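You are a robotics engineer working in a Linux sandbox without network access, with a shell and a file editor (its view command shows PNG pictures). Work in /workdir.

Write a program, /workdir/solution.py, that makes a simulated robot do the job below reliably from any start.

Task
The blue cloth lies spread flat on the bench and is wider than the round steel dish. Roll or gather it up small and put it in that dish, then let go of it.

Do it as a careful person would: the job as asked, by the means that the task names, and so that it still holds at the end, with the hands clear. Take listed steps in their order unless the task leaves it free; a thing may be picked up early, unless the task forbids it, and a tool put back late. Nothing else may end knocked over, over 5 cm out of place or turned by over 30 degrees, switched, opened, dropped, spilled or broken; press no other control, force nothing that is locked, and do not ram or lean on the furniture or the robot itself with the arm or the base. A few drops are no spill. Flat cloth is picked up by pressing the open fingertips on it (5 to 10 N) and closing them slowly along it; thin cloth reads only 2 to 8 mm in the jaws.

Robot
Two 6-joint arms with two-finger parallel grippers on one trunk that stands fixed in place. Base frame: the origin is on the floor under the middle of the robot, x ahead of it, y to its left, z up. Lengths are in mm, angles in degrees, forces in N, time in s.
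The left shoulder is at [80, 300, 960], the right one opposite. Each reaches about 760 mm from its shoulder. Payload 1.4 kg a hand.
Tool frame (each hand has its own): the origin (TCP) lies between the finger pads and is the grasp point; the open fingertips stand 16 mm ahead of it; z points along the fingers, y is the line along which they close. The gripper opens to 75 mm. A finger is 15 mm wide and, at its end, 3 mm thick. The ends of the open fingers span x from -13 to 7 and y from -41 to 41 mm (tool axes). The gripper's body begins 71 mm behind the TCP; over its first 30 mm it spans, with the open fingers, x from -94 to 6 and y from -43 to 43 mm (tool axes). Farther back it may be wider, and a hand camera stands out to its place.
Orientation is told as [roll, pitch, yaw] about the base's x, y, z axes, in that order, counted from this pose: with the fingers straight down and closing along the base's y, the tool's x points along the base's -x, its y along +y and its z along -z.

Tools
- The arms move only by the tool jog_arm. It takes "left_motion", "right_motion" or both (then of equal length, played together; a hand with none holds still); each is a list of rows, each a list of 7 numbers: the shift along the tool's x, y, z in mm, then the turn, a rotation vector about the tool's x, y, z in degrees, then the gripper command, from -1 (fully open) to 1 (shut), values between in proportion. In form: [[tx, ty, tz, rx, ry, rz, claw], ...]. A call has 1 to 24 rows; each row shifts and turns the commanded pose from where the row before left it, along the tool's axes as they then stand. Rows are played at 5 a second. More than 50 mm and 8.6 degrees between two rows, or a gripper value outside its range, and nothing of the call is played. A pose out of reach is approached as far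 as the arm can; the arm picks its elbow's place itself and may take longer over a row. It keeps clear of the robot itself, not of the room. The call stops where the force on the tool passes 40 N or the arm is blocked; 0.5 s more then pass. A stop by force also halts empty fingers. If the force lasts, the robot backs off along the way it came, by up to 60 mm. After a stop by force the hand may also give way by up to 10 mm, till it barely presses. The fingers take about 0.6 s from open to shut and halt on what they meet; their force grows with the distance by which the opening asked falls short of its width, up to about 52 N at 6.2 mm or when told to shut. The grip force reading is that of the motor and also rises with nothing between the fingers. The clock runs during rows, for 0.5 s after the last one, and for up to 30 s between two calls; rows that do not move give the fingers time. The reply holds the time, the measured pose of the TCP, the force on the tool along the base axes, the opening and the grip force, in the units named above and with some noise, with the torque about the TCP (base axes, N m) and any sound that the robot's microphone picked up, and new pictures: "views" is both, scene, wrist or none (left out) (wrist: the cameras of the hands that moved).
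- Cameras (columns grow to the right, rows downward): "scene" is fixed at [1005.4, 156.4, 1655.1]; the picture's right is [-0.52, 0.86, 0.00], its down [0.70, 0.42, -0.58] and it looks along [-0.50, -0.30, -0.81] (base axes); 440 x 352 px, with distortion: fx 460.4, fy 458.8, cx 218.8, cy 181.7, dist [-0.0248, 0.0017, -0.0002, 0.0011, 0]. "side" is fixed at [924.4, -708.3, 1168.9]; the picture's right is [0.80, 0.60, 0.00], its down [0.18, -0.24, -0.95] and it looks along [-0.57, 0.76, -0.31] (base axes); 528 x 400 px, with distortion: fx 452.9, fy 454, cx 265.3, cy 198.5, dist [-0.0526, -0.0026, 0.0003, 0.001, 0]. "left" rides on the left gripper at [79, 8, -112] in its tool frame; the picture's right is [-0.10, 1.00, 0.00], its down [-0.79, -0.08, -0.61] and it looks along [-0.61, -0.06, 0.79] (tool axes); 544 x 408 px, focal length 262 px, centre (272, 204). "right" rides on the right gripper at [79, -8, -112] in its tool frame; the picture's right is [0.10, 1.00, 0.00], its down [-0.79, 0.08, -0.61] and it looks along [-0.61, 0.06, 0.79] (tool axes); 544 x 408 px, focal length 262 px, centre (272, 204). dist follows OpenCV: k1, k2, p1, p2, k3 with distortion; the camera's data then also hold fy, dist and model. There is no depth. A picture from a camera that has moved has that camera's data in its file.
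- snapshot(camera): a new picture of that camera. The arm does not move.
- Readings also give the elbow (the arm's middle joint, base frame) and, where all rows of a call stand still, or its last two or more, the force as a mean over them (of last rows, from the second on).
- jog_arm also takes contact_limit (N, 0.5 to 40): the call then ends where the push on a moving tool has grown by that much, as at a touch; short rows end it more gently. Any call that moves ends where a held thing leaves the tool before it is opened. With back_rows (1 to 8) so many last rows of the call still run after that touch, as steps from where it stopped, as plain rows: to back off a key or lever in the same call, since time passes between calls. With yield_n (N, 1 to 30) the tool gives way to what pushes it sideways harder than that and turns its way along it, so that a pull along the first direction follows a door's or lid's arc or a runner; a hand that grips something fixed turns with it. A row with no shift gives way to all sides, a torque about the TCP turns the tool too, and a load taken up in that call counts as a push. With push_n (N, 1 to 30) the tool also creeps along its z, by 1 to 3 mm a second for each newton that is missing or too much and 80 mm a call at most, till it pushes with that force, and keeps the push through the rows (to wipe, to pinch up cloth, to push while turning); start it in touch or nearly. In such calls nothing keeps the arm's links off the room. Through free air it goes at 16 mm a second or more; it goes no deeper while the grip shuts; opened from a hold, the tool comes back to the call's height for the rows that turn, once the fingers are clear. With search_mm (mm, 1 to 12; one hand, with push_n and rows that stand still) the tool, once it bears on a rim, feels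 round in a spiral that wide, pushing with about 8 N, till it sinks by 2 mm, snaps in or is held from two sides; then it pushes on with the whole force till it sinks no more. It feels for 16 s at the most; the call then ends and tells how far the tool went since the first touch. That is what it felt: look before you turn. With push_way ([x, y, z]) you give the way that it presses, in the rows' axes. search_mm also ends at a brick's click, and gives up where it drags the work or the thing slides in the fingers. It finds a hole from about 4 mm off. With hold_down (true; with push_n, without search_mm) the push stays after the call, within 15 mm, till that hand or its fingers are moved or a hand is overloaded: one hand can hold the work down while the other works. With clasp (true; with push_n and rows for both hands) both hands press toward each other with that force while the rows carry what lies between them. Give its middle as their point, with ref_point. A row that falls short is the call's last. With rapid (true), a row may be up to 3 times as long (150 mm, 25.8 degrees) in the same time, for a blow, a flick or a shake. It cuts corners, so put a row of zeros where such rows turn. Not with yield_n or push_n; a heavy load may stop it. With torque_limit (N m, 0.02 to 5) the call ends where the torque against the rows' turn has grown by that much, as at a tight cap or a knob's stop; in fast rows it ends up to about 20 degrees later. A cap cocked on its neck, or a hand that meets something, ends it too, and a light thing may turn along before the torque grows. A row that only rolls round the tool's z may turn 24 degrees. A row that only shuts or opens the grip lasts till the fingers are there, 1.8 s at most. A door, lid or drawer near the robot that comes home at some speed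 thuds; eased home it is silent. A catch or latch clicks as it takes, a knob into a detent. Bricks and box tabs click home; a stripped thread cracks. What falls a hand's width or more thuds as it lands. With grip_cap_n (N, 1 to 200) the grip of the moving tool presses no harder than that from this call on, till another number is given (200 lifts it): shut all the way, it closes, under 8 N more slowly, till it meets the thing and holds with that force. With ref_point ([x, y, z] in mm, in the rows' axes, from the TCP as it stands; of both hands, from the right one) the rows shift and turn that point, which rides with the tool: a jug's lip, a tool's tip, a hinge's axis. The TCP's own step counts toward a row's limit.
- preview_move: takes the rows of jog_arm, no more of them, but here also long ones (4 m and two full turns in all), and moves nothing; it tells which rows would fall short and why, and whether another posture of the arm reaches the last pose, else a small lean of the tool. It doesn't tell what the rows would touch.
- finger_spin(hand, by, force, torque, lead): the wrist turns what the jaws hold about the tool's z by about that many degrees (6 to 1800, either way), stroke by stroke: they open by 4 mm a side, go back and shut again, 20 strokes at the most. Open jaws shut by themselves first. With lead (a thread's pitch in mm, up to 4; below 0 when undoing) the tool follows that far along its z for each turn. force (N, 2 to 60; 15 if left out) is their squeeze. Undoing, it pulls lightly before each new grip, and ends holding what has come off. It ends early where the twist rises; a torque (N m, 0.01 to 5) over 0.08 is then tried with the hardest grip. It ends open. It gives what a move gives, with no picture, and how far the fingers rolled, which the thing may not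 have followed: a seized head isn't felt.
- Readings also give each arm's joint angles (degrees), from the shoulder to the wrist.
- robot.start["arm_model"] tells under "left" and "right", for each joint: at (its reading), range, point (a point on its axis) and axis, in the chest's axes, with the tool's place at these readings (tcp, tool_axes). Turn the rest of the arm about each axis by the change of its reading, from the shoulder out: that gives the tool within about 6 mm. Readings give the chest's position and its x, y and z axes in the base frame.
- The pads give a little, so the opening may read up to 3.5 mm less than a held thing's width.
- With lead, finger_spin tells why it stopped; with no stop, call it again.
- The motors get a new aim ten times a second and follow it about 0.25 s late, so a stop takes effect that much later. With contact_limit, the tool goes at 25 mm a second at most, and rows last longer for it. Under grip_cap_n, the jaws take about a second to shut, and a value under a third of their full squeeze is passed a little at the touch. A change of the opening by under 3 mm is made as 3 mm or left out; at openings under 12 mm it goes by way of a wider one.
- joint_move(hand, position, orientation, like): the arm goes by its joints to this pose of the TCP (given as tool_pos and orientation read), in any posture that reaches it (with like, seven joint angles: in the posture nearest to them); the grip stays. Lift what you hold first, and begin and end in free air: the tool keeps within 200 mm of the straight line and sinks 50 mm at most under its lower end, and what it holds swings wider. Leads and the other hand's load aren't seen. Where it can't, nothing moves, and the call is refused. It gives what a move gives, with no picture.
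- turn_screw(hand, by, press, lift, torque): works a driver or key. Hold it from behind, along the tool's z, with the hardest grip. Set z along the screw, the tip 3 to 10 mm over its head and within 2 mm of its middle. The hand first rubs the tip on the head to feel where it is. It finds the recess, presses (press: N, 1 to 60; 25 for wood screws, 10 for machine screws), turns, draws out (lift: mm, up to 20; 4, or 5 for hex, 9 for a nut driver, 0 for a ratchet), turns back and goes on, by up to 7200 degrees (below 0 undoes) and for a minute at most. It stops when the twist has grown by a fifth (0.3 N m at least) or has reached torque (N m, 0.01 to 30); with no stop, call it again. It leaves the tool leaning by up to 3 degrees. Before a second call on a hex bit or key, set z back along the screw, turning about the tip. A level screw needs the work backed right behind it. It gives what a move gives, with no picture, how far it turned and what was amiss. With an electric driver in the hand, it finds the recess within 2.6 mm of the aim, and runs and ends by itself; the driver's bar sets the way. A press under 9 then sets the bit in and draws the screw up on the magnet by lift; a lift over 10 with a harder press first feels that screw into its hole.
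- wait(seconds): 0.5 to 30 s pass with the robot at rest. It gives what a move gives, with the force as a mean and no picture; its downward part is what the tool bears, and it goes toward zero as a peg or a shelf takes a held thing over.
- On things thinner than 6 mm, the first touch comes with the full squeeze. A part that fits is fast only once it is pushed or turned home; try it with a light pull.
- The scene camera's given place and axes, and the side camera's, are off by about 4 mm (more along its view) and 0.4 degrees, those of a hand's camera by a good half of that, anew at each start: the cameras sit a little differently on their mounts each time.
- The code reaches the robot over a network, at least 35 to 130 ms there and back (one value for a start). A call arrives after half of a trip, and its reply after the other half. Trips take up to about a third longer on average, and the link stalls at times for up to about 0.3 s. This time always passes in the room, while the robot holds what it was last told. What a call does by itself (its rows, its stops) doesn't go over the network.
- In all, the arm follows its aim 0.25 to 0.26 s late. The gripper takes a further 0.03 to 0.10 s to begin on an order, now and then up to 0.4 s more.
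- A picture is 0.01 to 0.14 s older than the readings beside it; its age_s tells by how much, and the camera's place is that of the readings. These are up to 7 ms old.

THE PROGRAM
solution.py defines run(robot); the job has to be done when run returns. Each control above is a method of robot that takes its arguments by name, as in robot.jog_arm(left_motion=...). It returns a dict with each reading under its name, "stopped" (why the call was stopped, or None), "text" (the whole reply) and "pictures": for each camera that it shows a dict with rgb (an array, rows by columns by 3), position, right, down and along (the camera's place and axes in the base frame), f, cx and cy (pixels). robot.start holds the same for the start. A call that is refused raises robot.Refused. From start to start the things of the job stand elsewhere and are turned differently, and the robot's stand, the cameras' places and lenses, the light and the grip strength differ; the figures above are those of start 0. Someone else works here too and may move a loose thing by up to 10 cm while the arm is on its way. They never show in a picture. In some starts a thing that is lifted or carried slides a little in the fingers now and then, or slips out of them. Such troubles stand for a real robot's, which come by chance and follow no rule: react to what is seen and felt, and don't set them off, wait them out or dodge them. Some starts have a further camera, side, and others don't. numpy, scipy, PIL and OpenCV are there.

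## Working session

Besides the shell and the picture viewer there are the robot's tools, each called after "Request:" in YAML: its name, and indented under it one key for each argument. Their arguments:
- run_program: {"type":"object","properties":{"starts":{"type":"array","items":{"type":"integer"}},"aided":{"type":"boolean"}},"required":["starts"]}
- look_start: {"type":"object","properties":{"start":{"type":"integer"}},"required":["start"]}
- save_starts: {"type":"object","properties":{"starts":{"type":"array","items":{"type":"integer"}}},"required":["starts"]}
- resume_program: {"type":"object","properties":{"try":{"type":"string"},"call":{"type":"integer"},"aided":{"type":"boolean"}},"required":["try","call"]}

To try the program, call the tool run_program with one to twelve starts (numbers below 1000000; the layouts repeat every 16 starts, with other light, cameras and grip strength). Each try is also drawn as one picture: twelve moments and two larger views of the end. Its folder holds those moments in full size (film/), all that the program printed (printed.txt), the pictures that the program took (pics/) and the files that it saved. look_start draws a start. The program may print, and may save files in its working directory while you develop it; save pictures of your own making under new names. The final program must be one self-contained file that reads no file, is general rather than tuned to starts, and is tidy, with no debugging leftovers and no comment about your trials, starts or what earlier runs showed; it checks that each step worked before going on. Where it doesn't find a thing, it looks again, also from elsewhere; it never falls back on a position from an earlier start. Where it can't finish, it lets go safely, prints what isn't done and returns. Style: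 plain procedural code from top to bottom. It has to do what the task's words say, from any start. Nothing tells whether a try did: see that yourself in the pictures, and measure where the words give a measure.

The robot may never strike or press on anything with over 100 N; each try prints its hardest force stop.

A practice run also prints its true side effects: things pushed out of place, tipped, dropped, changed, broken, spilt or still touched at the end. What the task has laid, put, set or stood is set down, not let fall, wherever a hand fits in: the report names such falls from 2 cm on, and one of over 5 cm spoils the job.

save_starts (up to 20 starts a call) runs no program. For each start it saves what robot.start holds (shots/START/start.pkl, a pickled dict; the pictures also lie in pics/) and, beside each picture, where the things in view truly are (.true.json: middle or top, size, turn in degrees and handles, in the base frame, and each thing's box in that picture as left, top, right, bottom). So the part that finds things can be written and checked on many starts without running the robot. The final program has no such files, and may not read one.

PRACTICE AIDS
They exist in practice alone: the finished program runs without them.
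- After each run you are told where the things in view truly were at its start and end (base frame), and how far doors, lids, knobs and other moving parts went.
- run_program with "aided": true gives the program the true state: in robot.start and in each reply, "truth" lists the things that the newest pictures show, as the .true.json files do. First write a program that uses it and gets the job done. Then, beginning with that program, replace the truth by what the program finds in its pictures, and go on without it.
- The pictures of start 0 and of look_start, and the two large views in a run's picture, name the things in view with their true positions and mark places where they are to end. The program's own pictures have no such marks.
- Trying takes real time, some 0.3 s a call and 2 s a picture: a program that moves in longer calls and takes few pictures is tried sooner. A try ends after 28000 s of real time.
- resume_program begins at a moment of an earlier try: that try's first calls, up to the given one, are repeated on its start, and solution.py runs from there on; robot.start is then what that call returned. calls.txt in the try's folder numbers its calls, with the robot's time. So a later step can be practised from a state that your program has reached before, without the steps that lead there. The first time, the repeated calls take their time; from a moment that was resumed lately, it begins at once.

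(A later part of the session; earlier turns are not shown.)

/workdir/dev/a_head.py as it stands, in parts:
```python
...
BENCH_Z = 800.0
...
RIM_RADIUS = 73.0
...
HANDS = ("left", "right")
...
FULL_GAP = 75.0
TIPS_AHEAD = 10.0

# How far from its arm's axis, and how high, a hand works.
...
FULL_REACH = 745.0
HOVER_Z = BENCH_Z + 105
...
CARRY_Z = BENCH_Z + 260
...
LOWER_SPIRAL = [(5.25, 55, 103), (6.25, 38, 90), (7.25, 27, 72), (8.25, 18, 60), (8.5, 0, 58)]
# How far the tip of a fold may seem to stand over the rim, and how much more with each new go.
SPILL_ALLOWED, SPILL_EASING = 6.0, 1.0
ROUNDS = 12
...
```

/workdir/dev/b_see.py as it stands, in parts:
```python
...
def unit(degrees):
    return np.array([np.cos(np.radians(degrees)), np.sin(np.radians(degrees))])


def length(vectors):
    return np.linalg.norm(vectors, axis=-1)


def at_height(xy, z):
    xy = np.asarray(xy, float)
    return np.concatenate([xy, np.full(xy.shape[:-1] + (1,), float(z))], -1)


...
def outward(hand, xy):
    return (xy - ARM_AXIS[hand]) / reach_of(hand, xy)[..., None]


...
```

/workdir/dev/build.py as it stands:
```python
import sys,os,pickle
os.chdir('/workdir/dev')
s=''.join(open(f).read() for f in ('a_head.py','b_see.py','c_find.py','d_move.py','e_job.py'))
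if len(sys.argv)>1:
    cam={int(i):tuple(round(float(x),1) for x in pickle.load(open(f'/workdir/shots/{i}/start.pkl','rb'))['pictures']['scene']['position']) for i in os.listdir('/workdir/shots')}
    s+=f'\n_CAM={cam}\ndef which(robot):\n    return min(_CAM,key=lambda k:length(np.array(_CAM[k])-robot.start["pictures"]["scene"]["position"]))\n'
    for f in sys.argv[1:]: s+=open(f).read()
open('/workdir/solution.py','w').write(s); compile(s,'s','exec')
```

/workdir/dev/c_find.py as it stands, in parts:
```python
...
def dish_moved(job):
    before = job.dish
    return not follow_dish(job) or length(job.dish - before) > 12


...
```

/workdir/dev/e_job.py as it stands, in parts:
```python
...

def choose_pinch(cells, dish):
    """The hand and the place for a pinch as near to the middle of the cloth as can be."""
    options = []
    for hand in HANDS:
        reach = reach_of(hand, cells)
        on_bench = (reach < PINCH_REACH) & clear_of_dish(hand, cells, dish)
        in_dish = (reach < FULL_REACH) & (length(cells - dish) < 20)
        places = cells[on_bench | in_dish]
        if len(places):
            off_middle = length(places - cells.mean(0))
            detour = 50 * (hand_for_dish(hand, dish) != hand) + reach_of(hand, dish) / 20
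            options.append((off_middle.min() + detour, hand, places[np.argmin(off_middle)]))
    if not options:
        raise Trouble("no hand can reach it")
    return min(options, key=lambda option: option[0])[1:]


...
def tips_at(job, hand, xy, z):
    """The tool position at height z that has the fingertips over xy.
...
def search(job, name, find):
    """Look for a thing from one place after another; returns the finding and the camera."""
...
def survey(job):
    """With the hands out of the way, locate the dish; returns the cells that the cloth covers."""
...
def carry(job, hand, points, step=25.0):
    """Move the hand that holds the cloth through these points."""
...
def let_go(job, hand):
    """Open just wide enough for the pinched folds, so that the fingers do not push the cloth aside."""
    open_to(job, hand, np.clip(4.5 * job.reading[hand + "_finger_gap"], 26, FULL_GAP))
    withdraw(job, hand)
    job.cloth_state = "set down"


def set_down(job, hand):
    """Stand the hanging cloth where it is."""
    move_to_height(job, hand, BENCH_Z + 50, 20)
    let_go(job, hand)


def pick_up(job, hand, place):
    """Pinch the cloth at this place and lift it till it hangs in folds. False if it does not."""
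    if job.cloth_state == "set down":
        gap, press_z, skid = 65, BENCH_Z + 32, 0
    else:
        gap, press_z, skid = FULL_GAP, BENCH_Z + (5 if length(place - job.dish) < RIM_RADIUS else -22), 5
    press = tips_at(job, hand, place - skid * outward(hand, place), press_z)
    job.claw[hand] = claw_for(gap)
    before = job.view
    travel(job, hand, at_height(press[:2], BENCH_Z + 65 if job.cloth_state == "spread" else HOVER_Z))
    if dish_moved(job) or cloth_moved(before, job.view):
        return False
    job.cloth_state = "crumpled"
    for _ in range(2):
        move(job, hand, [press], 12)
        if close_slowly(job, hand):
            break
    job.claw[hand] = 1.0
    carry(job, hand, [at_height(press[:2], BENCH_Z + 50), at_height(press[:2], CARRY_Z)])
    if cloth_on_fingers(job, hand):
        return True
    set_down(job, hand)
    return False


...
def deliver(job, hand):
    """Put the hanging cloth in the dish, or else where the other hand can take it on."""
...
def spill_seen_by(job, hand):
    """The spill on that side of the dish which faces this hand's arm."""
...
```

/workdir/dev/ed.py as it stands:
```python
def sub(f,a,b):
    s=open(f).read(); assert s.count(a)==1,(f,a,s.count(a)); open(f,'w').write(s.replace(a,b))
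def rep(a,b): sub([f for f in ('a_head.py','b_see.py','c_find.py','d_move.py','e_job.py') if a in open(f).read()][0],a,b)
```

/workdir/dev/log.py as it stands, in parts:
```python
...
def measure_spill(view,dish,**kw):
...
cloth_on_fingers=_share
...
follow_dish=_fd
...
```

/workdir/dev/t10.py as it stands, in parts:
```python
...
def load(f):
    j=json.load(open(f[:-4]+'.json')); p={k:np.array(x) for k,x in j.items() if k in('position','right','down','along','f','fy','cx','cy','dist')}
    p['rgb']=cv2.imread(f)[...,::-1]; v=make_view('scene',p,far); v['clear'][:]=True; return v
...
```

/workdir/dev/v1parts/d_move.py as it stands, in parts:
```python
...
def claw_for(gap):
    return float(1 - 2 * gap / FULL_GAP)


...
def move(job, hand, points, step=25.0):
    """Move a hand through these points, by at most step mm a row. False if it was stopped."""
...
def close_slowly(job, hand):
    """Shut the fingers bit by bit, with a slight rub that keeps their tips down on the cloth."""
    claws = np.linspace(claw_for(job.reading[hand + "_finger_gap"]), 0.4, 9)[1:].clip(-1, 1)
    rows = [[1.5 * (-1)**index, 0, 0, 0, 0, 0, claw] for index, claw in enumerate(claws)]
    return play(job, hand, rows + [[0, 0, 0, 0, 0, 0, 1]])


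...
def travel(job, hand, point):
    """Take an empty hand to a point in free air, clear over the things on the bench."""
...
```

Request:
run_program:
  starts: [1002,506,501,509,512,515,517,522,524,525,521,538]
  aided: true

```text
start 1002: the program ran to its end; ended at 815 s after 407 calls; force stops 0; side effects: none; picture: runs/026_start1002/film.png
truly, at the start (base frame, mm): microfibre cloth middle [660.0, 251.0, 803.0], its own corners [[543.0, 376.0, 803.0], [533.0, 142.0, 804.0], [770.0, 131.0, 803.0], [779.0, 364.0, 803.0]], 100% lying open; steel parts dish middle [669.0, -137.0, 821.0], turned 59.0 degrees
truly, at the end (base frame, mm): microfibre cloth middle [684.0, -146.0, 836.0], its own corners [[664.0, -96.0, 819.0], [606.0, -129.0, 828.0], [645.0, -126.0, 818.0], [714.0, -130.0, 816.0]], 24% lying open; steel parts dish middle [669.0, -137.0, 821.0], turned 60.0 degrees
truly, parts that move: tester switch slides from 0 (shut) to 22 (open) mm: 0 at the start, 0 to 0 on the way, 0 at the end; right bench drawer slides from 0 (shut) to 605 (open) mm: 0 at the start, 0 to 0 on the way, 0 at the end
The cloth lies gathered in the dish.

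start 506: the program ran to its end; ended at 784 s after 405 calls; force stops 0; side effects: none; picture: runs/026_start506/film.png
truly, at the start (base frame, mm): microfibre cloth middle [660.0, 251.0, 803.0], its own corners [[543.0, 376.0, 803.0], [533.0, 142.0, 804.0], [770.0, 131.0, 803.0], [779.0, 364.0, 803.0]], 100% lying open; steel parts dish middle [669.0, -137.0, 821.0], turned 59.0 degrees
truly, at the end (base frame, mm): microfibre cloth middle [676.0, -132.0, 835.0], its own corners [[665.0, -129.0, 856.0], [723.0, -177.0, 852.0], [651.0, -197.0, 828.0], [702.0, -175.0, 822.0]], 25% lying open; steel parts dish middle [669.0, -137.0, 821.0], turned 59.0 degrees
truly, parts that move: right bench drawer slides from 0 (shut) to 605 (open) mm: 0 at the start, 0 to 0 on the way, 0 at the end; tester switch slides from 0 (shut) to 22 (open) mm: 0 at the start, 0 to 0 on the way, 0 at the end
The cloth lies gathered in the dish.

start 501: the program ran to its end; ended at 900 s after 441 calls; force stops 0; side effects: none; picture: runs/026_start501/film.png
truly, at the start (base frame, mm): microfibre cloth middle [674.0, 231.0, 803.0], its own corners [[560.0, 358.0, 803.0], [545.0, 125.0, 804.0], [781.0, 108.0, 803.0], [796.0, 342.0, 803.0]], 100% lying open; steel parts dish middle [691.0, -75.0, 821.0], turned 8.0 degrees
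truly, at the end (base frame, mm): microfibre cloth middle [688.0, -70.0, 836.0], its own corners [[666.0, -51.0, 817.0], [698.0, -119.0, 817.0], [662.0, -82.0, 822.0], [726.0, -109.0, 820.0]], 21% lying open; steel parts dish middle [691.0, -75.0, 821.0], turned 8.0 degrees
truly, parts that move: right bench drawer slides from 0 (shut) to 605 (open) mm: 0 at the start, 0 to 0 on the way, 0 at the end; tester switch slides from 0 (shut) to 22 (open) mm: 0 at the start, 0 to 0 on the way, 0 at the end
The cloth lies gathered in the dish.

start 509: the program ran to its end; ended at 846 s after 431 calls; force stops 0; side effects: none; picture: runs/026_start509/film.png
truly, at the start (base frame, mm): microfibre cloth middle [597.0, 261.0, 803.0], its own corners [[468.0, 373.0, 803.0], [483.0, 140.0, 804.0], [719.0, 153.0, 803.0], [704.0, 386.0, 803.0]], 100% lying open; steel parts dish middle [612.0, -142.0, 821.0], turned -74.0 degrees
truly, at the end (base frame, mm): microfibre cloth middle [621.0, -138.0, 836.0], its own corners [[657.0, -162.0, 839.0], [665.0, -104.0, 832.0], [656.0, -156.0, 823.0], [634.0, -203.0, 832.0]], 22% lying open; steel parts dish middle [612.0, -142.0, 821.0], turned -74.0 degrees
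truly, parts that move: tester switch slides from 0 (shut) to 22 (open) mm: 0 at the start, 0 to 0 on the way, 0 at the end; right bench drawer slides from 0 (shut) to 605 (open) mm: 0 at the start, 0 to 0 on the way, 0 at the end
The cloth lies gathered in the dish.

start 512: the program ran to its end; ended at 790 s after 421 calls; force stops 0; side effects: parts dish was pushed out of place; picture: runs/026_start512/film.png
truly, at the start (base frame, mm): microfibre cloth middle [641.0, 191.0, 803.0], its own corners [[526.0, 318.0, 803.0], [512.0, 85.0, 804.0], [748.0, 69.0, 803.0], [762.0, 303.0, 803.0]], 100% lying open; steel parts dish middle [656.0, -201.0, 821.0], turned 5.0 degrees
truly, at the end (base frame, mm): microfibre cloth middle [624.0, 247.0, 839.0], its own corners [[662.0, 193.0, 838.0], [711.0, 260.0, 834.0], [646.0, 176.0, 850.0], [561.0, 193.0, 832.0]], 29% lying open; steel parts dish middle [646.0, 250.0, 821.0], turned 82.0 degrees
truly, parts that move: right bench drawer slides from 0 (shut) to 605 (open) mm: 0 at the start, 0 to 0 on the way, 0 at the end; tester switch slides from 0 (shut) to 22 (open) mm: 0 at the start, 0 to 0 on the way, 0 at the end
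The cloth lies gathered in the dish.

start 515: the program ran to its end; ended at 763 s after 384 calls; force stops 0; side effects: none; picture: runs/026_start515/film.png
truly, at the start (base frame, mm): microfibre cloth middle [700.0, 252.0, 803.0], its own corners [[577.0, 371.0, 803.0], [579.0, 137.0, 804.0], [816.0, 138.0, 803.0], [813.0, 372.0, 803.0]], 100% lying open; steel parts dish middle [716.0, -122.0, 821.0], turned 7.0 degrees
truly, at the end (base frame, mm): microfibre cloth middle [758.0, -80.0, 831.0], its own corners [[762.0, -144.0, 819.0], [751.0, -163.0, 819.0], [870.0, 3.0, 814.0], [766.0, -164.0, 833.0]], 36% lying open; steel parts dish middle [716.0, -122.0, 821.0], turned 7.0 degrees
truly, parts that move: tester switch slides from 0 (shut) to 22 (open) mm: 0 at the start, 0 to 0 on the way, 0 at the end; right bench drawer slides from 0 (shut) to 605 (open) mm: 0 at the start, 0 to 0 on the way, 0 at the end
The cloth lies gathered in the dish.

start 517: the program ran to its end; ended at 788 s after 401 calls; force stops 0; side effects: none; picture: runs/026_start517/film.png
truly, at the start (base frame, mm): microfibre cloth middle [674.0, 231.0, 803.0], its own corners [[560.0, 359.0, 803.0], [545.0, 125.0, 804.0], [781.0, 109.0, 803.0], [796.0, 342.0, 803.0]], 100% lying open; steel parts dish middle [691.0, -75.0, 821.0], turned 8.0 degrees
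truly, at the end (base frame, mm): microfibre cloth middle [691.0, -77.0, 835.0], its own corners [[676.0, -93.0, 817.0], [644.0, -113.0, 820.0], [686.0, -137.0, 825.0], [700.0, -20.0, 817.0]], 22% lying open; steel parts dish middle [691.0, -75.0, 821.0], turned 8.0 degrees
truly, parts that move: right bench drawer slides from 0 (shut) to 605 (open) mm: 0 at the start, 0 to 0 on the way, 0 at the end; tester switch slides from 0 (shut) to 22 (open) mm: 0 at the start, 0 to 0 on the way, 0 at the end
The cloth lies gathered in the dish.

start 522: the program ran to its end; ended at 0 s after 0 calls; force stops 0; side effects: none; picture: runs/026_start522/film.png
truly, at the start (base frame, mm): microfibre cloth middle [660.0, 251.0, 803.0], its own corners [[543.0, 376.0, 803.0], [533.0, 142.0, 804.0], [770.0, 131.0, 803.0], [779.0, 364.0, 803.0]], 100% lying open; steel parts dish middle [669.0, -137.0, 821.0], turned 59.0 degrees
truly, at the end (base frame, mm): microfibre cloth middle [660.0, 251.0, 803.0], its own corners [[543.0, 376.0, 803.0], [533.0, 142.0, 804.0], [770.0, 131.0, 803.0], [779.0, 364.0, 803.0]], 100% lying open; steel parts dish middle [669.0, -137.0, 821.0], turned 59.0 degrees
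ValueError: expected non-negative integer

start 524: the program ran to its end; ended at 734 s after 386 calls; force stops 0; side effects: none; picture: runs/026_start524/film.png
truly, at the start (base frame, mm): microfibre cloth middle [696.0, 229.0, 803.0], its own corners [[580.0, 355.0, 803.0], [569.0, 121.0, 804.0], [805.0, 109.0, 803.0], [816.0, 342.0, 803.0]], 100% lying open; steel parts dish middle [683.0, -90.0, 821.0], turned 6.0 degrees
truly, at the end (base frame, mm): microfibre cloth middle [683.0, -96.0, 832.0], its own corners [[666.0, -168.0, 843.0], [707.0, -151.0, 858.0], [667.0, -144.0, 817.0], [630.0, -132.0, 843.0]], 25% lying open; steel parts dish middle [683.0, -90.0, 821.0], turned 6.0 degrees
truly, parts that move: right bench drawer slides from 0 (shut) to 605 (open) mm: 0 at the start, 0 to 0 on the way, 0 at the end; tester switch slides from 0 (shut) to 22 (open) mm: 0 at the start, 0 to 0 on the way, 0 at the end
The cloth lies gathered in the dish.

start 525: the program ran to its end; ended at 774 s after 413 calls; force stops 0; side effects: none; picture: runs/026_start525/film.png
truly, at the start (base frame, mm): microfibre cloth middle [597.0, 261.0, 803.0], its own corners [[468.0, 373.0, 803.0], [483.0, 140.0, 804.0], [719.0, 153.0, 803.0], [704.0, 386.0, 803.0]], 100% lying open; steel parts dish middle [612.0, -142.0, 821.0], turned -74.0 degrees
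truly, at the end (base frame, mm): microfibre cloth middle [614.0, -148.0, 834.0], its own corners [[649.0, -99.0, 835.0], [581.0, -181.0, 824.0], [580.0, -132.0, 816.0], [610.0, -83.0, 818.0]], 25% lying open; steel parts dish middle [612.0, -142.0, 821.0], turned -74.0 degrees
truly, parts that move: right bench drawer slides from 0 (shut) to 605 (open) mm: 0 at the start, 0 to 0 on the way, 0 at the end; tester switch slides from 0 (shut) to 22 (open) mm: 0 at the start, 0 to 0 on the way, 0 at the end
The cloth lies gathered in the dish.

start 521: the program ran to its end; ended at 809 s after 392 calls; force stops 0; side effects: none; picture: runs/026_start521/film.png
truly, at the start (base frame, mm): microfibre cloth middle [674.0, 349.0, 803.0], its own corners [[544.0, 461.0, 803.0], [560.0, 228.0, 804.0], [796.0, 242.0, 803.0], [781.0, 475.0, 803.0]], 100% lying open; steel parts dish middle [718.0, 23.0, 821.0], turned -138.0 degrees
truly, at the end (base frame, mm): microfibre cloth middle [720.0, 25.0, 834.0], its own corners [[766.0, -41.0, 858.0], [765.0, -22.0, 851.0], [680.0, -28.0, 830.0], [749.0, -17.0, 824.0]], 26% lying open; steel parts dish middle [718.0, 23.0, 821.0], turned -138.0 degrees
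truly, parts that move: right bench drawer slides from 0 (shut) to 605 (open) mm: 0 at the start, 0 to 0 on the way, 0 at the end; tester switch slides from 0 (shut) to 22 (open) mm: 0 at the start, 0 to 0 on the way, 0 at the end
The cloth lies gathered in the dish.

start 538: the program ran to its end; ended at 730 s after 378 calls; force stops 0; side effects: none; picture: runs/026_start538/film.png
truly, at the start (base frame, mm): microfibre cloth middle [660.0, 251.0, 803.0], its own corners [[543.0, 376.0, 803.0], [533.0, 142.0, 804.0], [770.0, 131.0, 803.0], [779.0, 364.0, 803.0]], 100% lying open; steel parts dish middle [669.0, -137.0, 821.0], turned 59.0 degrees
truly, at the end (base frame, mm): microfibre cloth middle [667.0, -148.0, 835.0], its own corners [[667.0, -74.0, 829.0], [723.0, -110.0, 817.0], [608.0, -135.0, 824.0], [673.0, -151.0, 821.0]], 23% lying open; steel parts dish middle [669.0, -137.0, 821.0], turned 59.0 degrees
truly, parts that move: tester switch slides from 0 (shut) to 22 (open) mm: 0 at the start, 0 to 0 on the way, 0 at the end; right bench drawer slides from 0 (shut) to 605 (open) mm: 0 at the start, 0 to 0 on the way, 0 at the end
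The cloth lies gathered in the dish.
```

```bash
cd /workdir/dev; cat > st.py <<'E'
import sys,glob,re,collections
T=collections.defaultdict(list)
for run in sys.argv[1:]:
  for d in sorted(glob.glob(f'/workdir/runs/{run}_*'),key=lambda d:int(d.split('start')[1])):
    out=[];prev=None;S='first';hang='';R='';dd='0'
    for l in re.findall(r'@ (.*)',open(d+'/log.txt').read()):
        if l.startswith('S '): S=l[2:]
        elif l.startswith('hang'): hang=l.split(',')[-1]
        elif l[0]=='F' and ' R' in l: R=re.search(r'R(\d+)',l)[1]; dd=l.split(' d')[-1]
        elif l.startswith(('OK','BAD')):
            k,o=l.split(); out.append(f'{S}{hang}>{o}/{R}'+('' if dd=='0' else 'd'+dd)); T[S,prev].append(int(o)); prev=k; hang=''
        elif l.startswith(('SLIP','JUMP','LOST')): out.append(l[:4])
    print(d.split('start')[1],' '.join(out))
for k in sorted(T,key=str): print(k,'%d/%d'%(sum(x<6 for x in T[k]),len(T[k])),sorted(T[k]))
E
python3 st.py 026; python3 - <<'E'
import pickle,os,numpy as np,json
P=np.array([[int(i),*pickle.load(open(f'/workdir/shots/{i}/start.pkl','rb'))['pictures']['scene']['position']] for i in os.listdir('/workdir/shots')])
print(np.percentile(P[:,1:],[0,2,5,25,50,75,95,100],axis=0).round()); print(P[P[:,1]<500].round())
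print(open('/workdir/runs/026_start522/pics/000_scene.json').read()); print(os.listdir('/workdir/runs/026_start522/pics'))
E
```

```text
501 first>0/66 N199>-1/68 N205>0/72 E174>4/66 N176>9/84 C106>9/80 N235>0/70 C110>0/65 T156>24/95 N202>4/74
506 first>5/74 N126>1/73 C129>11/88 SLIP T>7/86 C148>4/72 N231>0/71 T229>4/72 T201>7/74 C105>-1/68 E109>1/72
509 first>3/70 C107>5/74 T167>15/86 T224>1/69 T226>0/70 E205>6/73 C186>26/96 C144>4/82 E116>17/91 C102>-1/68
512 first>25/92 T140>2/73 N242>8/82 LOST LOST C201>27/103d3 SLIP T>27/105d3 N233>0/70d3 E208>14/92d3 JUMP C233>24/85d6 N234>23/87d6 LOST LOST LOST LOST LOST LOST LOST LOST LOST LOST LOST T130>46/102d451
515 first>1/75 T191>18/78 C150>2/79 T224>5/71 T222>3/70 C137>36/104 SLIP N>37/105 C169>6/67 C140>15/77 SLIP N230>148/77
517 first>7/68 SLIP T>8/68 T245>0/73 C94>7/77 C230>0/74 C103>13/82 C136>16/85 T143>18/89 T163>0/72 T200>-2/68
521 first>0/70 T226>3/87 N229>7/78 T205>0/74 C225>15/83 N218>-1/71 SLIP N>0/71 C156>5/71 C218>43/116 C229>10/80
522 
524 first>0/72 SLIP T>0/67 C144>8/80 SLIP N>16/90 N178>1/68 C194>0/68 C131>20/94 N192>1/70 N190>-1/68 C145>2/79
525 first>1/71 E143>26/88 T226>3/76 T219>2/70 N240>25/87 N198>5/72 C104>14/86 E109>13/86 T230>14/80 SLIP N>17/82
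538 first>16/85 N151>12/81 C149>-1/68 T172>7/88 T162>-1/79 C80>0/79 C81>0/76 SLIP N>3/80 SLIP N>6/82 T137>7/75
1002 first>0/67 E126>-1/68 E210>24/90 N233>7/82 T238>0/73 SLIP N>0/68 N232>0/71 N228>3/77 N231>4/70 T169>19/86
('C', 'BAD') 7/15 [-1, -1, -1, 0, 2, 4, 4, 6, 9, 10, 15, 16, 24, 26, 27]
('C', 'OK') 7/16 [0, 0, 0, 0, 2, 5, 5, 7, 8, 11, 13, 14, 15, 20, 36, 43]
('E', 'BAD') 0/1 [13]
('E', 'OK') 3/8 [-1, 1, 4, 6, 14, 17, 24, 26]
('N', 'BAD') 7/14 [-1, 0, 0, 1, 1, 4, 5, 7, 12, 16, 17, 23, 37, 148]
('N', 'OK') 11/16 [-1, -1, 0, 0, 0, 0, 0, 1, 3, 3, 4, 6, 7, 8, 9, 25]
('T', 'BAD') 8/15 [-1, 0, 0, 0, 0, 1, 2, 3, 7, 7, 8, 14, 18, 27, 46]
('T', 'OK') 8/14 [-2, 0, 0, 2, 3, 3, 4, 5, 7, 7, 15, 18, 19, 24]
('first', None) 8/11 [0, 0, 0, 0, 1, 1, 3, 5, 7, 16, 25]
[[-188. -788. 1374.]
 [  82. -600. 1378.]
 [ 117. -521. 1385.]
 [ 862. -305. 1433.]
 [1050.   25. 1492.]
 [1117.  400. 1565.]
 [1189.  592. 1830.]
 [1232.  847. 2136.]]
[[ 5.20390e+04  2.98000e+02 -5.30000e+02  1.46700e+03]
 [ 2.12000e+02  1.66000e+02 -5.35000e+02  1.52100e+03]
 [ 8.00000e+00  7.90000e+01  5.80000e+02  1.42500e+03]
 [ 2.31000e+02  1.69000e+02 -4.98000e+02  1.56400e+03]
 [ 7.30043e+05  7.30000e+01  5.82000e+02  1.86700e+03]
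 [ 2.17000e+02  1.13000e+02 -7.88000e+02  1.72400e+03]
 [ 1.01600e+03  1.21000e+02  4.24000e+02  1.60600e+03]
 [ 9.00000e+00  2.13000e+02  7.29000e+02  1.88400e+03]
 [ 1.00800e+03 -1.88000e+02  8.47000e+02  2.13600e+03]
 [ 1.30000e+01  1.19000e+02  4.97000e+02  1.56600e+03]
 [ 7.30052e+05  2.09000e+02  4.35000e+02  1.61500e+03]
 [ 6.50000e+01  1.56000e+02 -4.55000e+02  1.51800e+03]
 [ 5.20230e+04  8.50000e+01 -4.92000e+02  1.91400e+03]
 [ 2.35000e+02  3.48000e+02 -5.41000e+02  1.56200e+03]
 [ 2.15000e+02  2.62000e+02 -4.98000e+02  1.55500e+03]
 [ 2.29000e+02  1.25000e+02  6.14000e+02  1.91000e+03]
 [ 2.36000e+02  1.08000e+02 -3.83000e+02  1.55800e+03]
 [ 7.30041e+05  1.68000e+02  3.59000e+02  1.66800e+03]
 [ 1.00700e+03  2.94000e+02 -4.56000e+02  1.62000e+03]
 [ 5.20240e+04  3.03000e+02 -4.89000e+02  1.60300e+03]
 [ 2.16000e+02  1.55000e+02 -7.15000e+02  1.82200e+03]
 [ 2.32000e+02  2.89000e+02 -5.00000e+02  1.57700e+03]
 [ 4.00000e+00  1.16000e+02  3.30000e+02  1.64300e+03]
 [ 2.24000e+02  1.23000e+02  4.92000e+02  1.54700e+03]
 [ 1.00000e+00  2.14000e+02 -3.74000e+02  1.61200e+03]]
{"position": [-3.3, 539.7, 1920.7], "right": [-0.7472, -0.6646, 0.0], "down": [-0.5262, 0.5916, -0.6108], "along": [0.406, -0.4564, -0.7918], "f": 469.6, "cx": 218.8, "cy": 181.7, "fy": 468.0, "dist": [-0.0248, 0.0017, -0.0002, 0.0011, 0], "model": "radial", "age_s": 0.082}
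['000_scene.png', '000_left.json', '000_left.png', '000_scene.json', '000_right.png', '000_side.json', '000_right.json', '000_side.png']
```

View /workdir/runs/026_start522/pics/000_scene.png

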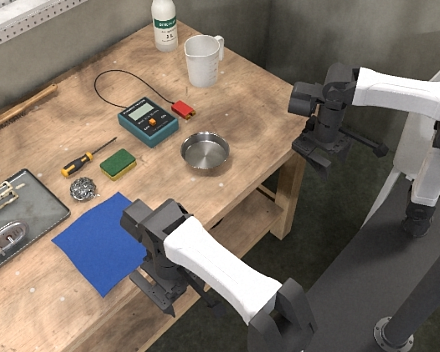

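```bash
cd /workdir; f=runs/026_start512/log.txt; grep -n -E "LOST|JUMP|@ S|find_dish|cross" $f | tr '\n' ';' | cut -c1-1800; echo; grep -E "^# follow" $f | awk '{printf "%s/%s/%s ",$3,$5,$7}'; echo; n=$(grep -n "@ S T" $f | tail -1 | cut -d: -f1); sed -n "$((n-12)),$((n+40))p" $f | sed -E 's/ tilt [0-9]+//; s/ open [0-9.]+ r .* dish/ dish/; s/aim \[[^]]*\] //' | cut -c1-150
```

```text
3:* find_dish scene -> [652, -208];4:* cross_sight_lines dish=[654, -206] -> None;98:@ S T;154:@ S N;215:@ S C;253:@ LOST;261:@ LOST;263:* find_dish scene -> [656, -200];264:* cross_sight_lines dish=[654, -200] -> None;278:@ S T;285:@ SLIP;302:@ S N;369:@ S E;425:@ S C;437:@ JUMP [-4, 0];493:@ S N;554:@ S T;563:@ LOST;567:@ LOST;572:@ LOST;576:@ LOST;581:@ LOST;585:@ LOST;591:@ LOST;595:@ LOST;601:@ LOST;605:@ LOST;617:@ LOST;619:* find_dish scene -> [648, 250];620:* cross_sight_lines dish=[652, 246] -> None;

0.89/0.38/1.00 0.89/0.35/1.00 0.90/0.35/1.00 0.91/0.36/1.00 0.90/0.36/1.00 0.88/0.36/0.91 0.60/0.34/0.43 0.70/0.34/0.47 0.65/0.28/0.37 0.70/0.30/0.42 0.72/0.30/0.42 0.87/0.37/0.84 0.57/0.32/0.43 0.61/0.32/0.52 0.56/0.34/0.46 0.61/0.35/0.47 0.64/0.30/0.45 0.62/0.35/0.55 0.54/0.29/0.41 0.56/0.37/0.46 0.65/0.25/0.40 0.56/0.26/0.39 0.59/0.28/0.41 0.65/0.27/0.43 0.70/0.30/0.63 0.48/0.35/0.50 0.61/0.32/0.51 0.34/0.30/0.48 0.32/0.28/0.39 0.28/0.31/0.37 0.28/0.25/0.37 0.89/0.57/0.87 0.66/0.47/0.96 0.85/0.58/0.71 0.87/0.63/0.83 0.69/0.45/0.88 0.70/0.45/0.88 0.75/0.47/0.88 0.75/0.48/0.89 0.76/0.48/0.88 0.42/0.44/0.99 0.85/0.54/0.72 0.70/0.51/0.90 0.77/0.50/0.85 0.85/0.53/0.78 0.86/0.55/0.69 0.45/0.42/0.98 0.65/0.48/0.75 0.61/0.48/0.97 0.71/0.60/0.94 0.80/0.57/0.79 0.83/0.57/0.73 0.83/0.55/0.70 0.83/0.54/0.72 0.61/0.45/0.99 0.83/0.61/0.75 0.70/0.50/0.99 0.78/0.55/0.99 0.84/0.54/0.81 0.82/0.55/0.74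 0.83/0.56/0.72 0.03/0.28/1.00 -0.06/0.20/1.00 0.03/0.26/1.00 -0.05/0.19/1.00 0.02/0.26/1.00 -0.06/0.19/1.00 -0.05/0.20/1.00 -0.05/0.20/1.00 -0.06/0.21/1.00 -0.05/0.19/1.00 -0.05/0.20/1.00 
* choose_pinch cells([641, -222],15132) [650, -200] -> (right,[642, -218])
@ F96 R87/58 t73 c-12,-16 d6
* measure_spill scene [650, -200] -> spill(23,<-94)
  l t715 n13 at [459, -34, 1026] F [-6, 5, -4] gap 74.7/0  | c [638, -217, 837] rel [-12, -16] top 873 dish [650, -201, 821]
  l t718 n13 at [361, 300, 959] F [2, -1, 3] gap 74.7/0  | c [638, -217, 837] rel [-12, -16] top 873 dish [650, -201, 821]
@ Lw84
* measure_spill left [650, -200] -> spill(11,<-124)
  r t720 n7 at [503, -237, 1023] F [-7, -1, -3] gap 75.0/0  | c [638, -217, 837] rel [-12, -16] top 873 dish [650, -201, 821]
  r t723 n7 at [362, -310, 961] F [3, 0, 2] gap 75.0/0  | c [638, -217, 837] rel [-12, -16] top 873 dish [650, -201, 821]
@ Rw91
* measure_spill right [650, -200] -> spill(18,<-58)
@ BAD 23
@ S T
  r t726 n12 at [640, -248, 917] F [4, 1, 1] gap 36.0/0  | c [638, -217, 837] rel [-12, -16] top 873 dish [650, -201, 821]
  r t728 n6 at [646, -249, 868] F [1, -1, 5] gap 36.0/1  | c [640, -220, 834] rel [-10, -19] top 868 dish [650, -201, 821]
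  r t730 n6 at [662, -246, 874] F [4, 0, 4] gap 3.9/52  | c [647, -200, 842] rel [-5, -14] top 882 dish [652, -186, 825]
  r t733 n10 at [632, -251, 1027] F [3, 1, -3] gap 2.1/51  | c [626, -199, 972] rel [-10, -4] top 1033 dish [636, -195, 956]
@ hang 50,57,67,130
@ GO r2
  r t734 n2 at [634, -215, 1030] F [16, 1, 3] gap 2.1/52  | c [627, -167, 974] rel [-10, -5] top 1035 dish [637, -162, 958]
# follow 0.03 other 0.28 seen 1.00
@ LOST
* follow_dish dish=[650, -200] -> False
  r t738 n17 at [620, 164, 1020] F [0, 1, -3] gap 2.1/51  | c [607, 214, 953] rel [-18, -14] top 1022 dish [625, 228, 953]
# follow -0.06 other 0.20 seen 1.00
@ LOST
* follow_dish dish=[650, -200] -> False
* lower_over dish=[650, -200] right [650, -200] ([640, -202, 1060],[647, -213, 1060],[663, -217, 1060]) -> False
  r t742 n16 at [631, -214, 1042] F [-10, -1, -8] gap 2.1/52  | c [616, -161, 985] rel [-20, -3] top 1045 dish [636, -158, 973]
# follow 0.03 other 0.26 seen 1.00
@ LOST
* follow_dish dish=[650, -200] -> False
  r t746 n17 at [620, 166, 1020] F [-14, -12, -5] gap 2.1/52  | c [601, 211, 948] rel [-25, -17] top 1015 dish [626, 228, 954]
# follow -0.05 other 0.19 seen 1.00
@ LOST
* follow_dish dish=[650, -200] -> False
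* lower_over dish=[650, -200] right [650, -200] ([640, -202, 1060],[647, -213, 1060],[663, -217, 1060]) -> False
  r t750 n16 at [632, -215, 1042] F [2, 1, -2] gap 2.1/52  | c [605, -160, 983] rel [-31, -1] top 1038 dish [636, -159, 971]
# follow 0.02 other 0.26 seen 1.00
@ LOST
* follow_dish dish=[650, -200] -> False
  r t755 n17 at [620, 166, 1021] F [2, 1, -3] gap 2.1/52  | c [597, 209, 944] rel [-29, -19] top 1012 dish [626, 228, 953]
# follow -0.06 other 0.19 seen 1.00
@ LOST
* follow_dish dish=[650, -200] -> False
* lower_over dish=[650, -200] right [650, -200] ([640, -202, 1060],[647, -213, 1060],[663, -217, 1060]) -> False
* handover_spot dish=[650, -200] -> [620, 0]
  r t757 n8 at [604, -19, 1022] F [10, 7, 0] gap 2.1/52  | c [562, 20, 957] rel [-34, -14] top 1014 dish [596, 34, 949]
# follow -0.05 other 0.20 seen 1.00
@ LOST
* follow_dish dish=[650, -200] -> False
  r t760 n9 at [620, 164, 1022] F [-13, -11, -4] gap 2.1/52  | c [590, 205, 942] rel [-35, -21] top 1009 dish [625, 226, 955]
# follow -0.05 other 0.20 seen 1.00
```

```bash
cd /workdir/dev; cat > st2.py <<'E'
import sys,glob,re,numpy as np
A={0:[],1:[]}
for run in sys.argv[1:]:
  for d in sorted(glob.glob(f'/workdir/runs/{run}_*'),key=lambda d:int(d.split('start')[1])):
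    t=open(d+'/log.txt').read(); m=re.search(r'@ F\d+.* R(\d+)',t)
    if not m or 'DROP' in t or 'mode' in t: continue
    pre=t[:m.start()]; n=pre.count('@ GO'); s=int(d.split('start')[1])
    g=pre.rindex('@ GO'); L=[l for l in pre[:g].split('\n') if l.startswith(('  l t','  r t'))]
    l=L[-1]; z=int(re.search(r'at \[.*?, .*?, (\d+)\]',l)[1]); own=[tuple(map(int,x.split('/'))) for x in re.search(r'own (.*) dish',l)[1].split()]
    top=int(re.search(r'top (\d+)',l)[1]); gap=re.search(r'gap ([\d.]+)',l)[1]
    p=np.array(eval(re.search(r'at (\[.*?\])',L[-2])[1])); c=np.array(eval(re.search(r'\| c (\[.*?\])',L[-4])[1])); t0=re.search(r'top (\d+)',L[-4])[1]
    A[n>1].append((int(m[1]),run,s,s%16,gap,top-z,sorted(z-k[1] for k in own),max(k[0] for k in own),(p-c)[:2].tolist(),p[2]-800,int(t0)-800))
print('direct',sorted(a[0] for a in A[0]))
for a in sorted(A[1]): print(*a)
E
python3 st2.py 014 015 023 024 025 026
```

```text
direct [66, 66, 66, 67, 67, 68, 68, 68, 68, 69, 70, 70, 70, 70, 70, 71, 72, 72, 72, 73, 73, 74, 78, 80, 81, 84, 87]
63 023 1008 0 13.4 8 [85, 90, 97, 134] 72 [-1, -9] 49 79
66 026 501 5 10.3 28 [84, 92, 95, 99] 68 [-12, -12] 35 62
67 026 1002 10 10.5 25 [97, 97, 103, 115] 59 [-3, -9] 40 68
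68 024 208 0 11.6 19 [61, 92, 103, 128] 62 [-4, -11] 47 71
68 026 517 5 8.0 8 [98, 106, 121, 132] 70 [1, -4] 38 63
69 015 336 0 9.9 6 [79, 102, 115, 119] 49 [-21, -5] 39 64
70 015 339 3 9.9 26 [75, 91, 116, 127] 65 [-8, -14] 41 78
70 026 509 13 8.4 12 [108, 111, 128, 132] 90 [-6, 2] 38 67
71 025 508 12 8.1 22 [91, 106, 120, 138] 65 [-3, -4] 40 75
71 026 525 13 7.4 17 [82, 113, 115, 123] 47 [-8, -14] 38 63
72 015 211 3 4.6 23 [91, 122, 142, 170] 52 [-17, 1] 39 55
72 023 730043 11 3.6 23 [58, 95, 180, 187] 83 [-22, -28] 39 77
72 026 524 12 4.9 16 [98, 117, 124, 132] 61 [-17, -1] 38 66
73 024 405 5 8.8 25 [77, 80, 80, 131] 91 [6, -13] 38 65
74 026 506 10 11.0 15 [60, 95, 99, 111] 77 [-10, -8] 37 68
75 026 515 3 9.2 12 [74, 112, 115, 123] 81 [-5, -1] 38 81
76 015 208 0 10.2 6 [83, 108, 117, 137] 73 [-2, -1] 53 81
76 015 349 13 8.2 34 [64, 79, 130, 133] 61 [-5, -12] 37 79
76 023 730051 3 8.8 16 [67, 82, 100, 113] 50 [-13, -1] 40 53
77 023 405 5 4.7 5 [93, 118, 151, 155] 73 [-1, -9] 42 61
77 024 1008 0 8.3 24 [47, 66, 88, 107] 69 [-14, -3] 43 69
77 025 501 5 7.6 9 [92, 108, 126, 137] 78 [-1, -10] 38 63
80 015 341 5 9.6 11 [78, 91, 113, 118] 75 [14, 1] 39 68
81 024 1002 10 9.2 15 [87, 105, 112, 125] 69 [5, -4] 39 66
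82 025 506 10 9.6 9 [81, 97, 102, 116] 56 [2, -3] 40 78
83 025 509 13 6.7 6 [107, 128, 132, 151] 80 [-6, 0] 39 69
85 026 538 10 10.4 26 [68, 77, 108, 127] 68 [4, -6] 36 70
92 026 512 0 12.3 -12 [90, 102, 107, 133] 68 [3, 7] 51 56
95 023 1002 10 7.8 25 [85, 85, 98, 101] 67 [-15, -10] 38 71
105 025 1002 10 8.4 32 [69, 70, 107, 110] 81 [1, -6] 38 80
```

```bash
cd /workdir/dev; cat > st3.py <<'E'
import sys,glob,re,numpy as np,collections
A=collections.defaultdict(list)
for run in sys.argv[1:]:
  for d in sorted(glob.glob(f'/workdir/runs/{run}_*')):
    t=open(d+'/log.txt').read()
    if 'DROP' in t or 'mode' in t: continue
    for k,g in enumerate(re.finditer('@ GO (.)',t)):
        m=re.search(r'@ GO|@ F\d+.* R(\d+).*',t[g.end():])
        if not m or not m[1]: continue
        L=[l for l in t[:g.start()].split('\n') if l.startswith(('  l t','  r t','@ S'))]
        if any(l.startswith('@ S') for l in L[-6:]): continue
        p=np.array(eval(re.search(r'at (\[.*?\])',L[-2])[1])); c=np.array(eval(re.search(r'\| c (\[.*?\])',L[-4])[1])); dd=np.array(eval(re.search(r'dish (\[.*?\])',L[-4])[1]))
        ax=np.array([60,300 if g[1]=='l' else -300]); o=(c[:2]-ax)/np.linalg.norm(c[:2]-ax)
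        kind='flat' if k==0 else 'dish' if np.linalg.norm((c-dd)[:2])<70 else 'bench'
        l=[l for l in t[:g.end()+m.start()].split('\n') if l.startswith(('  l t','  r t'))][-1]; rel=np.array(eval(re.search(r'rel (\[.*?\])',l)[1])); o2=(dd[:2]-ax)/np.linalg.norm(dd[:2]-ax)
        A[kind].append((int((p-c)[:2]@o),int(np.cross(o,(p-c)[:2])),int(m[1]),rel@o2,np.cross(o2,rel)))
for k in A:
    print(k,' '.join('%d,%d:%d%s'%(*a[:3],'*'*(a[2]>78)) for a in sorted(A[k]))); X=np.array(A[k]); print('  final centroid along/across',X[:,3:].mean(0).round(1),X[:,3:].std(0).round(1))
E
python3 -W ignore st3.py 014 015 023 024 025 026
```

```text
bench -34,-8:72 -20,5:69 -17,-1:95* -16,-3:66 -14,-7:71 -14,8:72 -14,9:72 -13,-8:70 -13,4:77 -12,-1:74 -11,5:76 -10,-7:76 -8,-7:68 -7,-6:67 -6,-7:77 -5,-7:63 -5,-6:77 -5,3:83* -4,-1:71 -4,1:75 -4,4:70 -2,-14:73 -2,-5:105* -2,0:76 -1,-3:68 0,-7:85* 0,-3:82* 2,-5:81* 5,4:92* 12,-7:80*
  final centroid along/across [ 1.4 -0.8] [5.8 5.8]
flat -4,-4:68 -4,-3:66 -2,-12:80* 0,-5:68 0,0:66 0,5:68 0,11:72 1,13:67 3,-3:70 3,-2:81* 4,6:71 6,-11:70 7,-2:70 8,-12:73 10,-9:67 10,-3:70 10,5:72 11,-13:78 11,11:72 13,-4:66 13,-3:74 13,6:69 13,19:84* 14,-2:73 16,11:68 18,-3:70 19,-6:87*
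  final centroid along/across [ 0.7 -1.3] [4.6 3.7]
dish -21,-16:70 -21,-1:80* -21,4:69 -20,1:84* -19,-3:72 -16,-6:81* -15,0:68 -15,4:74 -14,-7:69 -13,5:69 -12,0:71 -10,-6:82* -10,-3:65 -10,1:75 -9,6:81* -8,0:69 -8,8:73 -7,-5:90* -7,-1:65 -7,0:76 -6,-11:109* -6,-1:70 -5,-5:68 -5,6:68 -4,-8:109* -3,-8:66 -3,-7:83* -3,-6:69 -3,-4:93* -3,-3:70 -3,0:70 -3,3:83* -2,-11:70 -2,1:84* -2,3:66 -2,7:83* -1,-6:72 -1,2:70 -1,8:70 0,-10:69 0,-9:89* 0,-4:69 0,-4:71 0,-3:77 0,-3:83* 0,1:67 0,2:84* 0,3:80* 1,-5:71 3,-2:74 3,4:66 4,-13:70 5,-10:74
  final centroid along/across [ 2.  -1.6] [5.9 4.9]
```

```bash
cd /workdir/dev; python3 - <<'E'
from ed import *
rep('''    if job.cloth_state == "set down":
        gap, press_z, skid = 65, BENCH_Z + 32, 0
    else:
        gap, press_z, skid = FULL_GAP, BENCH_Z + (5 if length(place - job.dish) < RIM_RADIUS else -22), 5
    press = tips_at(job, hand, place - skid * outward(hand, place), press_z)
''','''    from_dish = length(place - job.dish) < RIM_RADIUS
    if job.cloth_state == "set down":
        gap, press_z = 65, BENCH_Z + 32
    else:
        gap, press_z = FULL_GAP, BENCH_Z + (5 if from_dish else -22)
    press = tips_at(job, hand, place - TIPS_SKID * outward(hand, place), press_z)
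''')
rep('''TIPS_AHEAD = 10.0
''','''TIPS_AHEAD, TIPS_SKID = 10.0, 6.0
''')
rep('''    if cloth_on_fingers(job, hand):
        return True
    set_down(job, hand)
''','''    if cloth_on_fingers(job, hand) and not (from_dish and dish_moved(job)):
        return True
    set_down(job, hand)
''')
rep('''    """Pinch the cloth at this place and lift it till it hangs in folds. False if it does not."""''',
    '''    """Pinch the cloth at this place and lift it till it hangs free, in folds. False if it does not."""''')
rep('''def choose_pinch(cells, dish):''','''def well_inside_dish(hand, xy, dish):
    """Whether both open fingers come down far from the wall at a pinch here."""
    across = FULL_GAP / 2 * outward(hand, dish)[::-1] * [1, -1]
    return np.maximum(length(xy + across - dish), length(xy - across - dish)) < RIM_RADIUS - 26


def choose_pinch(cells, dish):''')
rep('''(reach < FULL_REACH) & (length(cells - dish) < 20)''','''(reach < FULL_REACH) & well_inside_dish(hand, cells, dish)''')
rep('''SPILL_EASING = 6.0, 1.0''','''SPILL_EASING = 6.0, 2.0''')
E
cat > x9.py <<'E'

_X=dict(lean=np.zeros(2),sense=1)
def spiral(job, hand, shape):
    turns, radii, heights = np.transpose(shape)
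    out = outward(hand, job.dish)
    first_angle = np.degrees(np.arctan2(out[1], out[0])) - 90*_X['sense']
    points = []
    for turn in np.arange(turns[0], turns[-1] + 0.01, 1 / 16):
        r=np.interp(turn, turns, radii)
        xy = job.dish + r * unit(first_angle + _X['sense']*360 * turn)+_X['lean']*(1-r/55)
        points.append(tips_at(job, hand, xy, BENCH_Z + np.interp(turn, turns, heights)))
    return points
def wind_in(job, hand):
    carry(job, hand, spiral(job, hand, LOWER_SPIRAL))
    shift = _X['lean'].copy()
    for _ in range(3):
        follow_dish(job)
        spill = measure_spill(job.view, job.dish)
        if spill.over < SPILL_ALLOWED:
            break
        shift -= spill.way * (spill.over + 3)
        shift *= 35 / max(35, length(shift))
        carry(job, hand, [tips_at(job, hand, job.dish + shift - 15 * spill.way, BENCH_Z + 78),
                          tips_at(job, hand, job.dish + shift, BENCH_Z + 57)], 10)
    carry(job, hand, [tips_at(job, hand, job.dish + shift, BENCH_Z + 38)], 10)
    let_go(job, hand)
def pick2(job, hand, place, gap, z):
    press = tips_at(job, hand, place, BENCH_Z+z)
    job.claw[hand] = claw_for(gap)
    travel(job, hand, at_height(press[:2], HOVER_Z))
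    job.cloth_state = "crumpled"
    move(job, hand, [press], 12)
    close_slowly(job,hand)
    job.claw[hand] = 1.0
    carry(job, hand, [at_height(press[:2], BENCH_Z + 50), at_height(press[:2], CARRY_Z)])
    return True
def gather_into_dish(job):
    rng=np.random.default_rng(int(job.reading['pictures']['scene']['position'][2]*10))
    goes=0
    for done in range(16):
        cells = survey(job)
        in_dish = job.cloth_state != "spread" and length(cells.mean(0) - job.dish) < RIM_RADIUS
        hand, place = choose_pinch(cells, job.dish)
        _X['lean']=np.zeros(2)
        try:
            if in_dish:
                s=max([measure_spill(job.view, job.dish)]+[spill_seen_by(job, h) for h in HANDS],key=lambda s:s.over)
                ok=s.over<=SPILL_ALLOWED
                print('@','OK' if ok else 'BAD', int(s.over))
                goes+=1
                if goes>12-ok: return
                if ok:
                    print('@ S E')
                    if pick2(job,hand,job.dish+10*outward(hand,job.dish),48,42): deliver(job,hand)
                    continue
                d,a,r=rng.integers(0,2,3); print('@ S','dD'[d]+'aA'[a]+'rR'[r])
                job.cloth_state='crumpled' if d else 'set down'
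                if a: _X['lean']=-s.way*min(25,s.over+3)
                if r: _X['sense']*=-1
            if pick_up(job, hand, place):
                deliver(job, hand)
        except Slipped:
            print("@ SLIP")
E
python3 build.py x9.py log.py; python3 -W ignore mock.py 1002; grep -E "Trace|Error" /tmp/mk/log.txt | head
```

```text
The cloth lies gathered in the dish.
```

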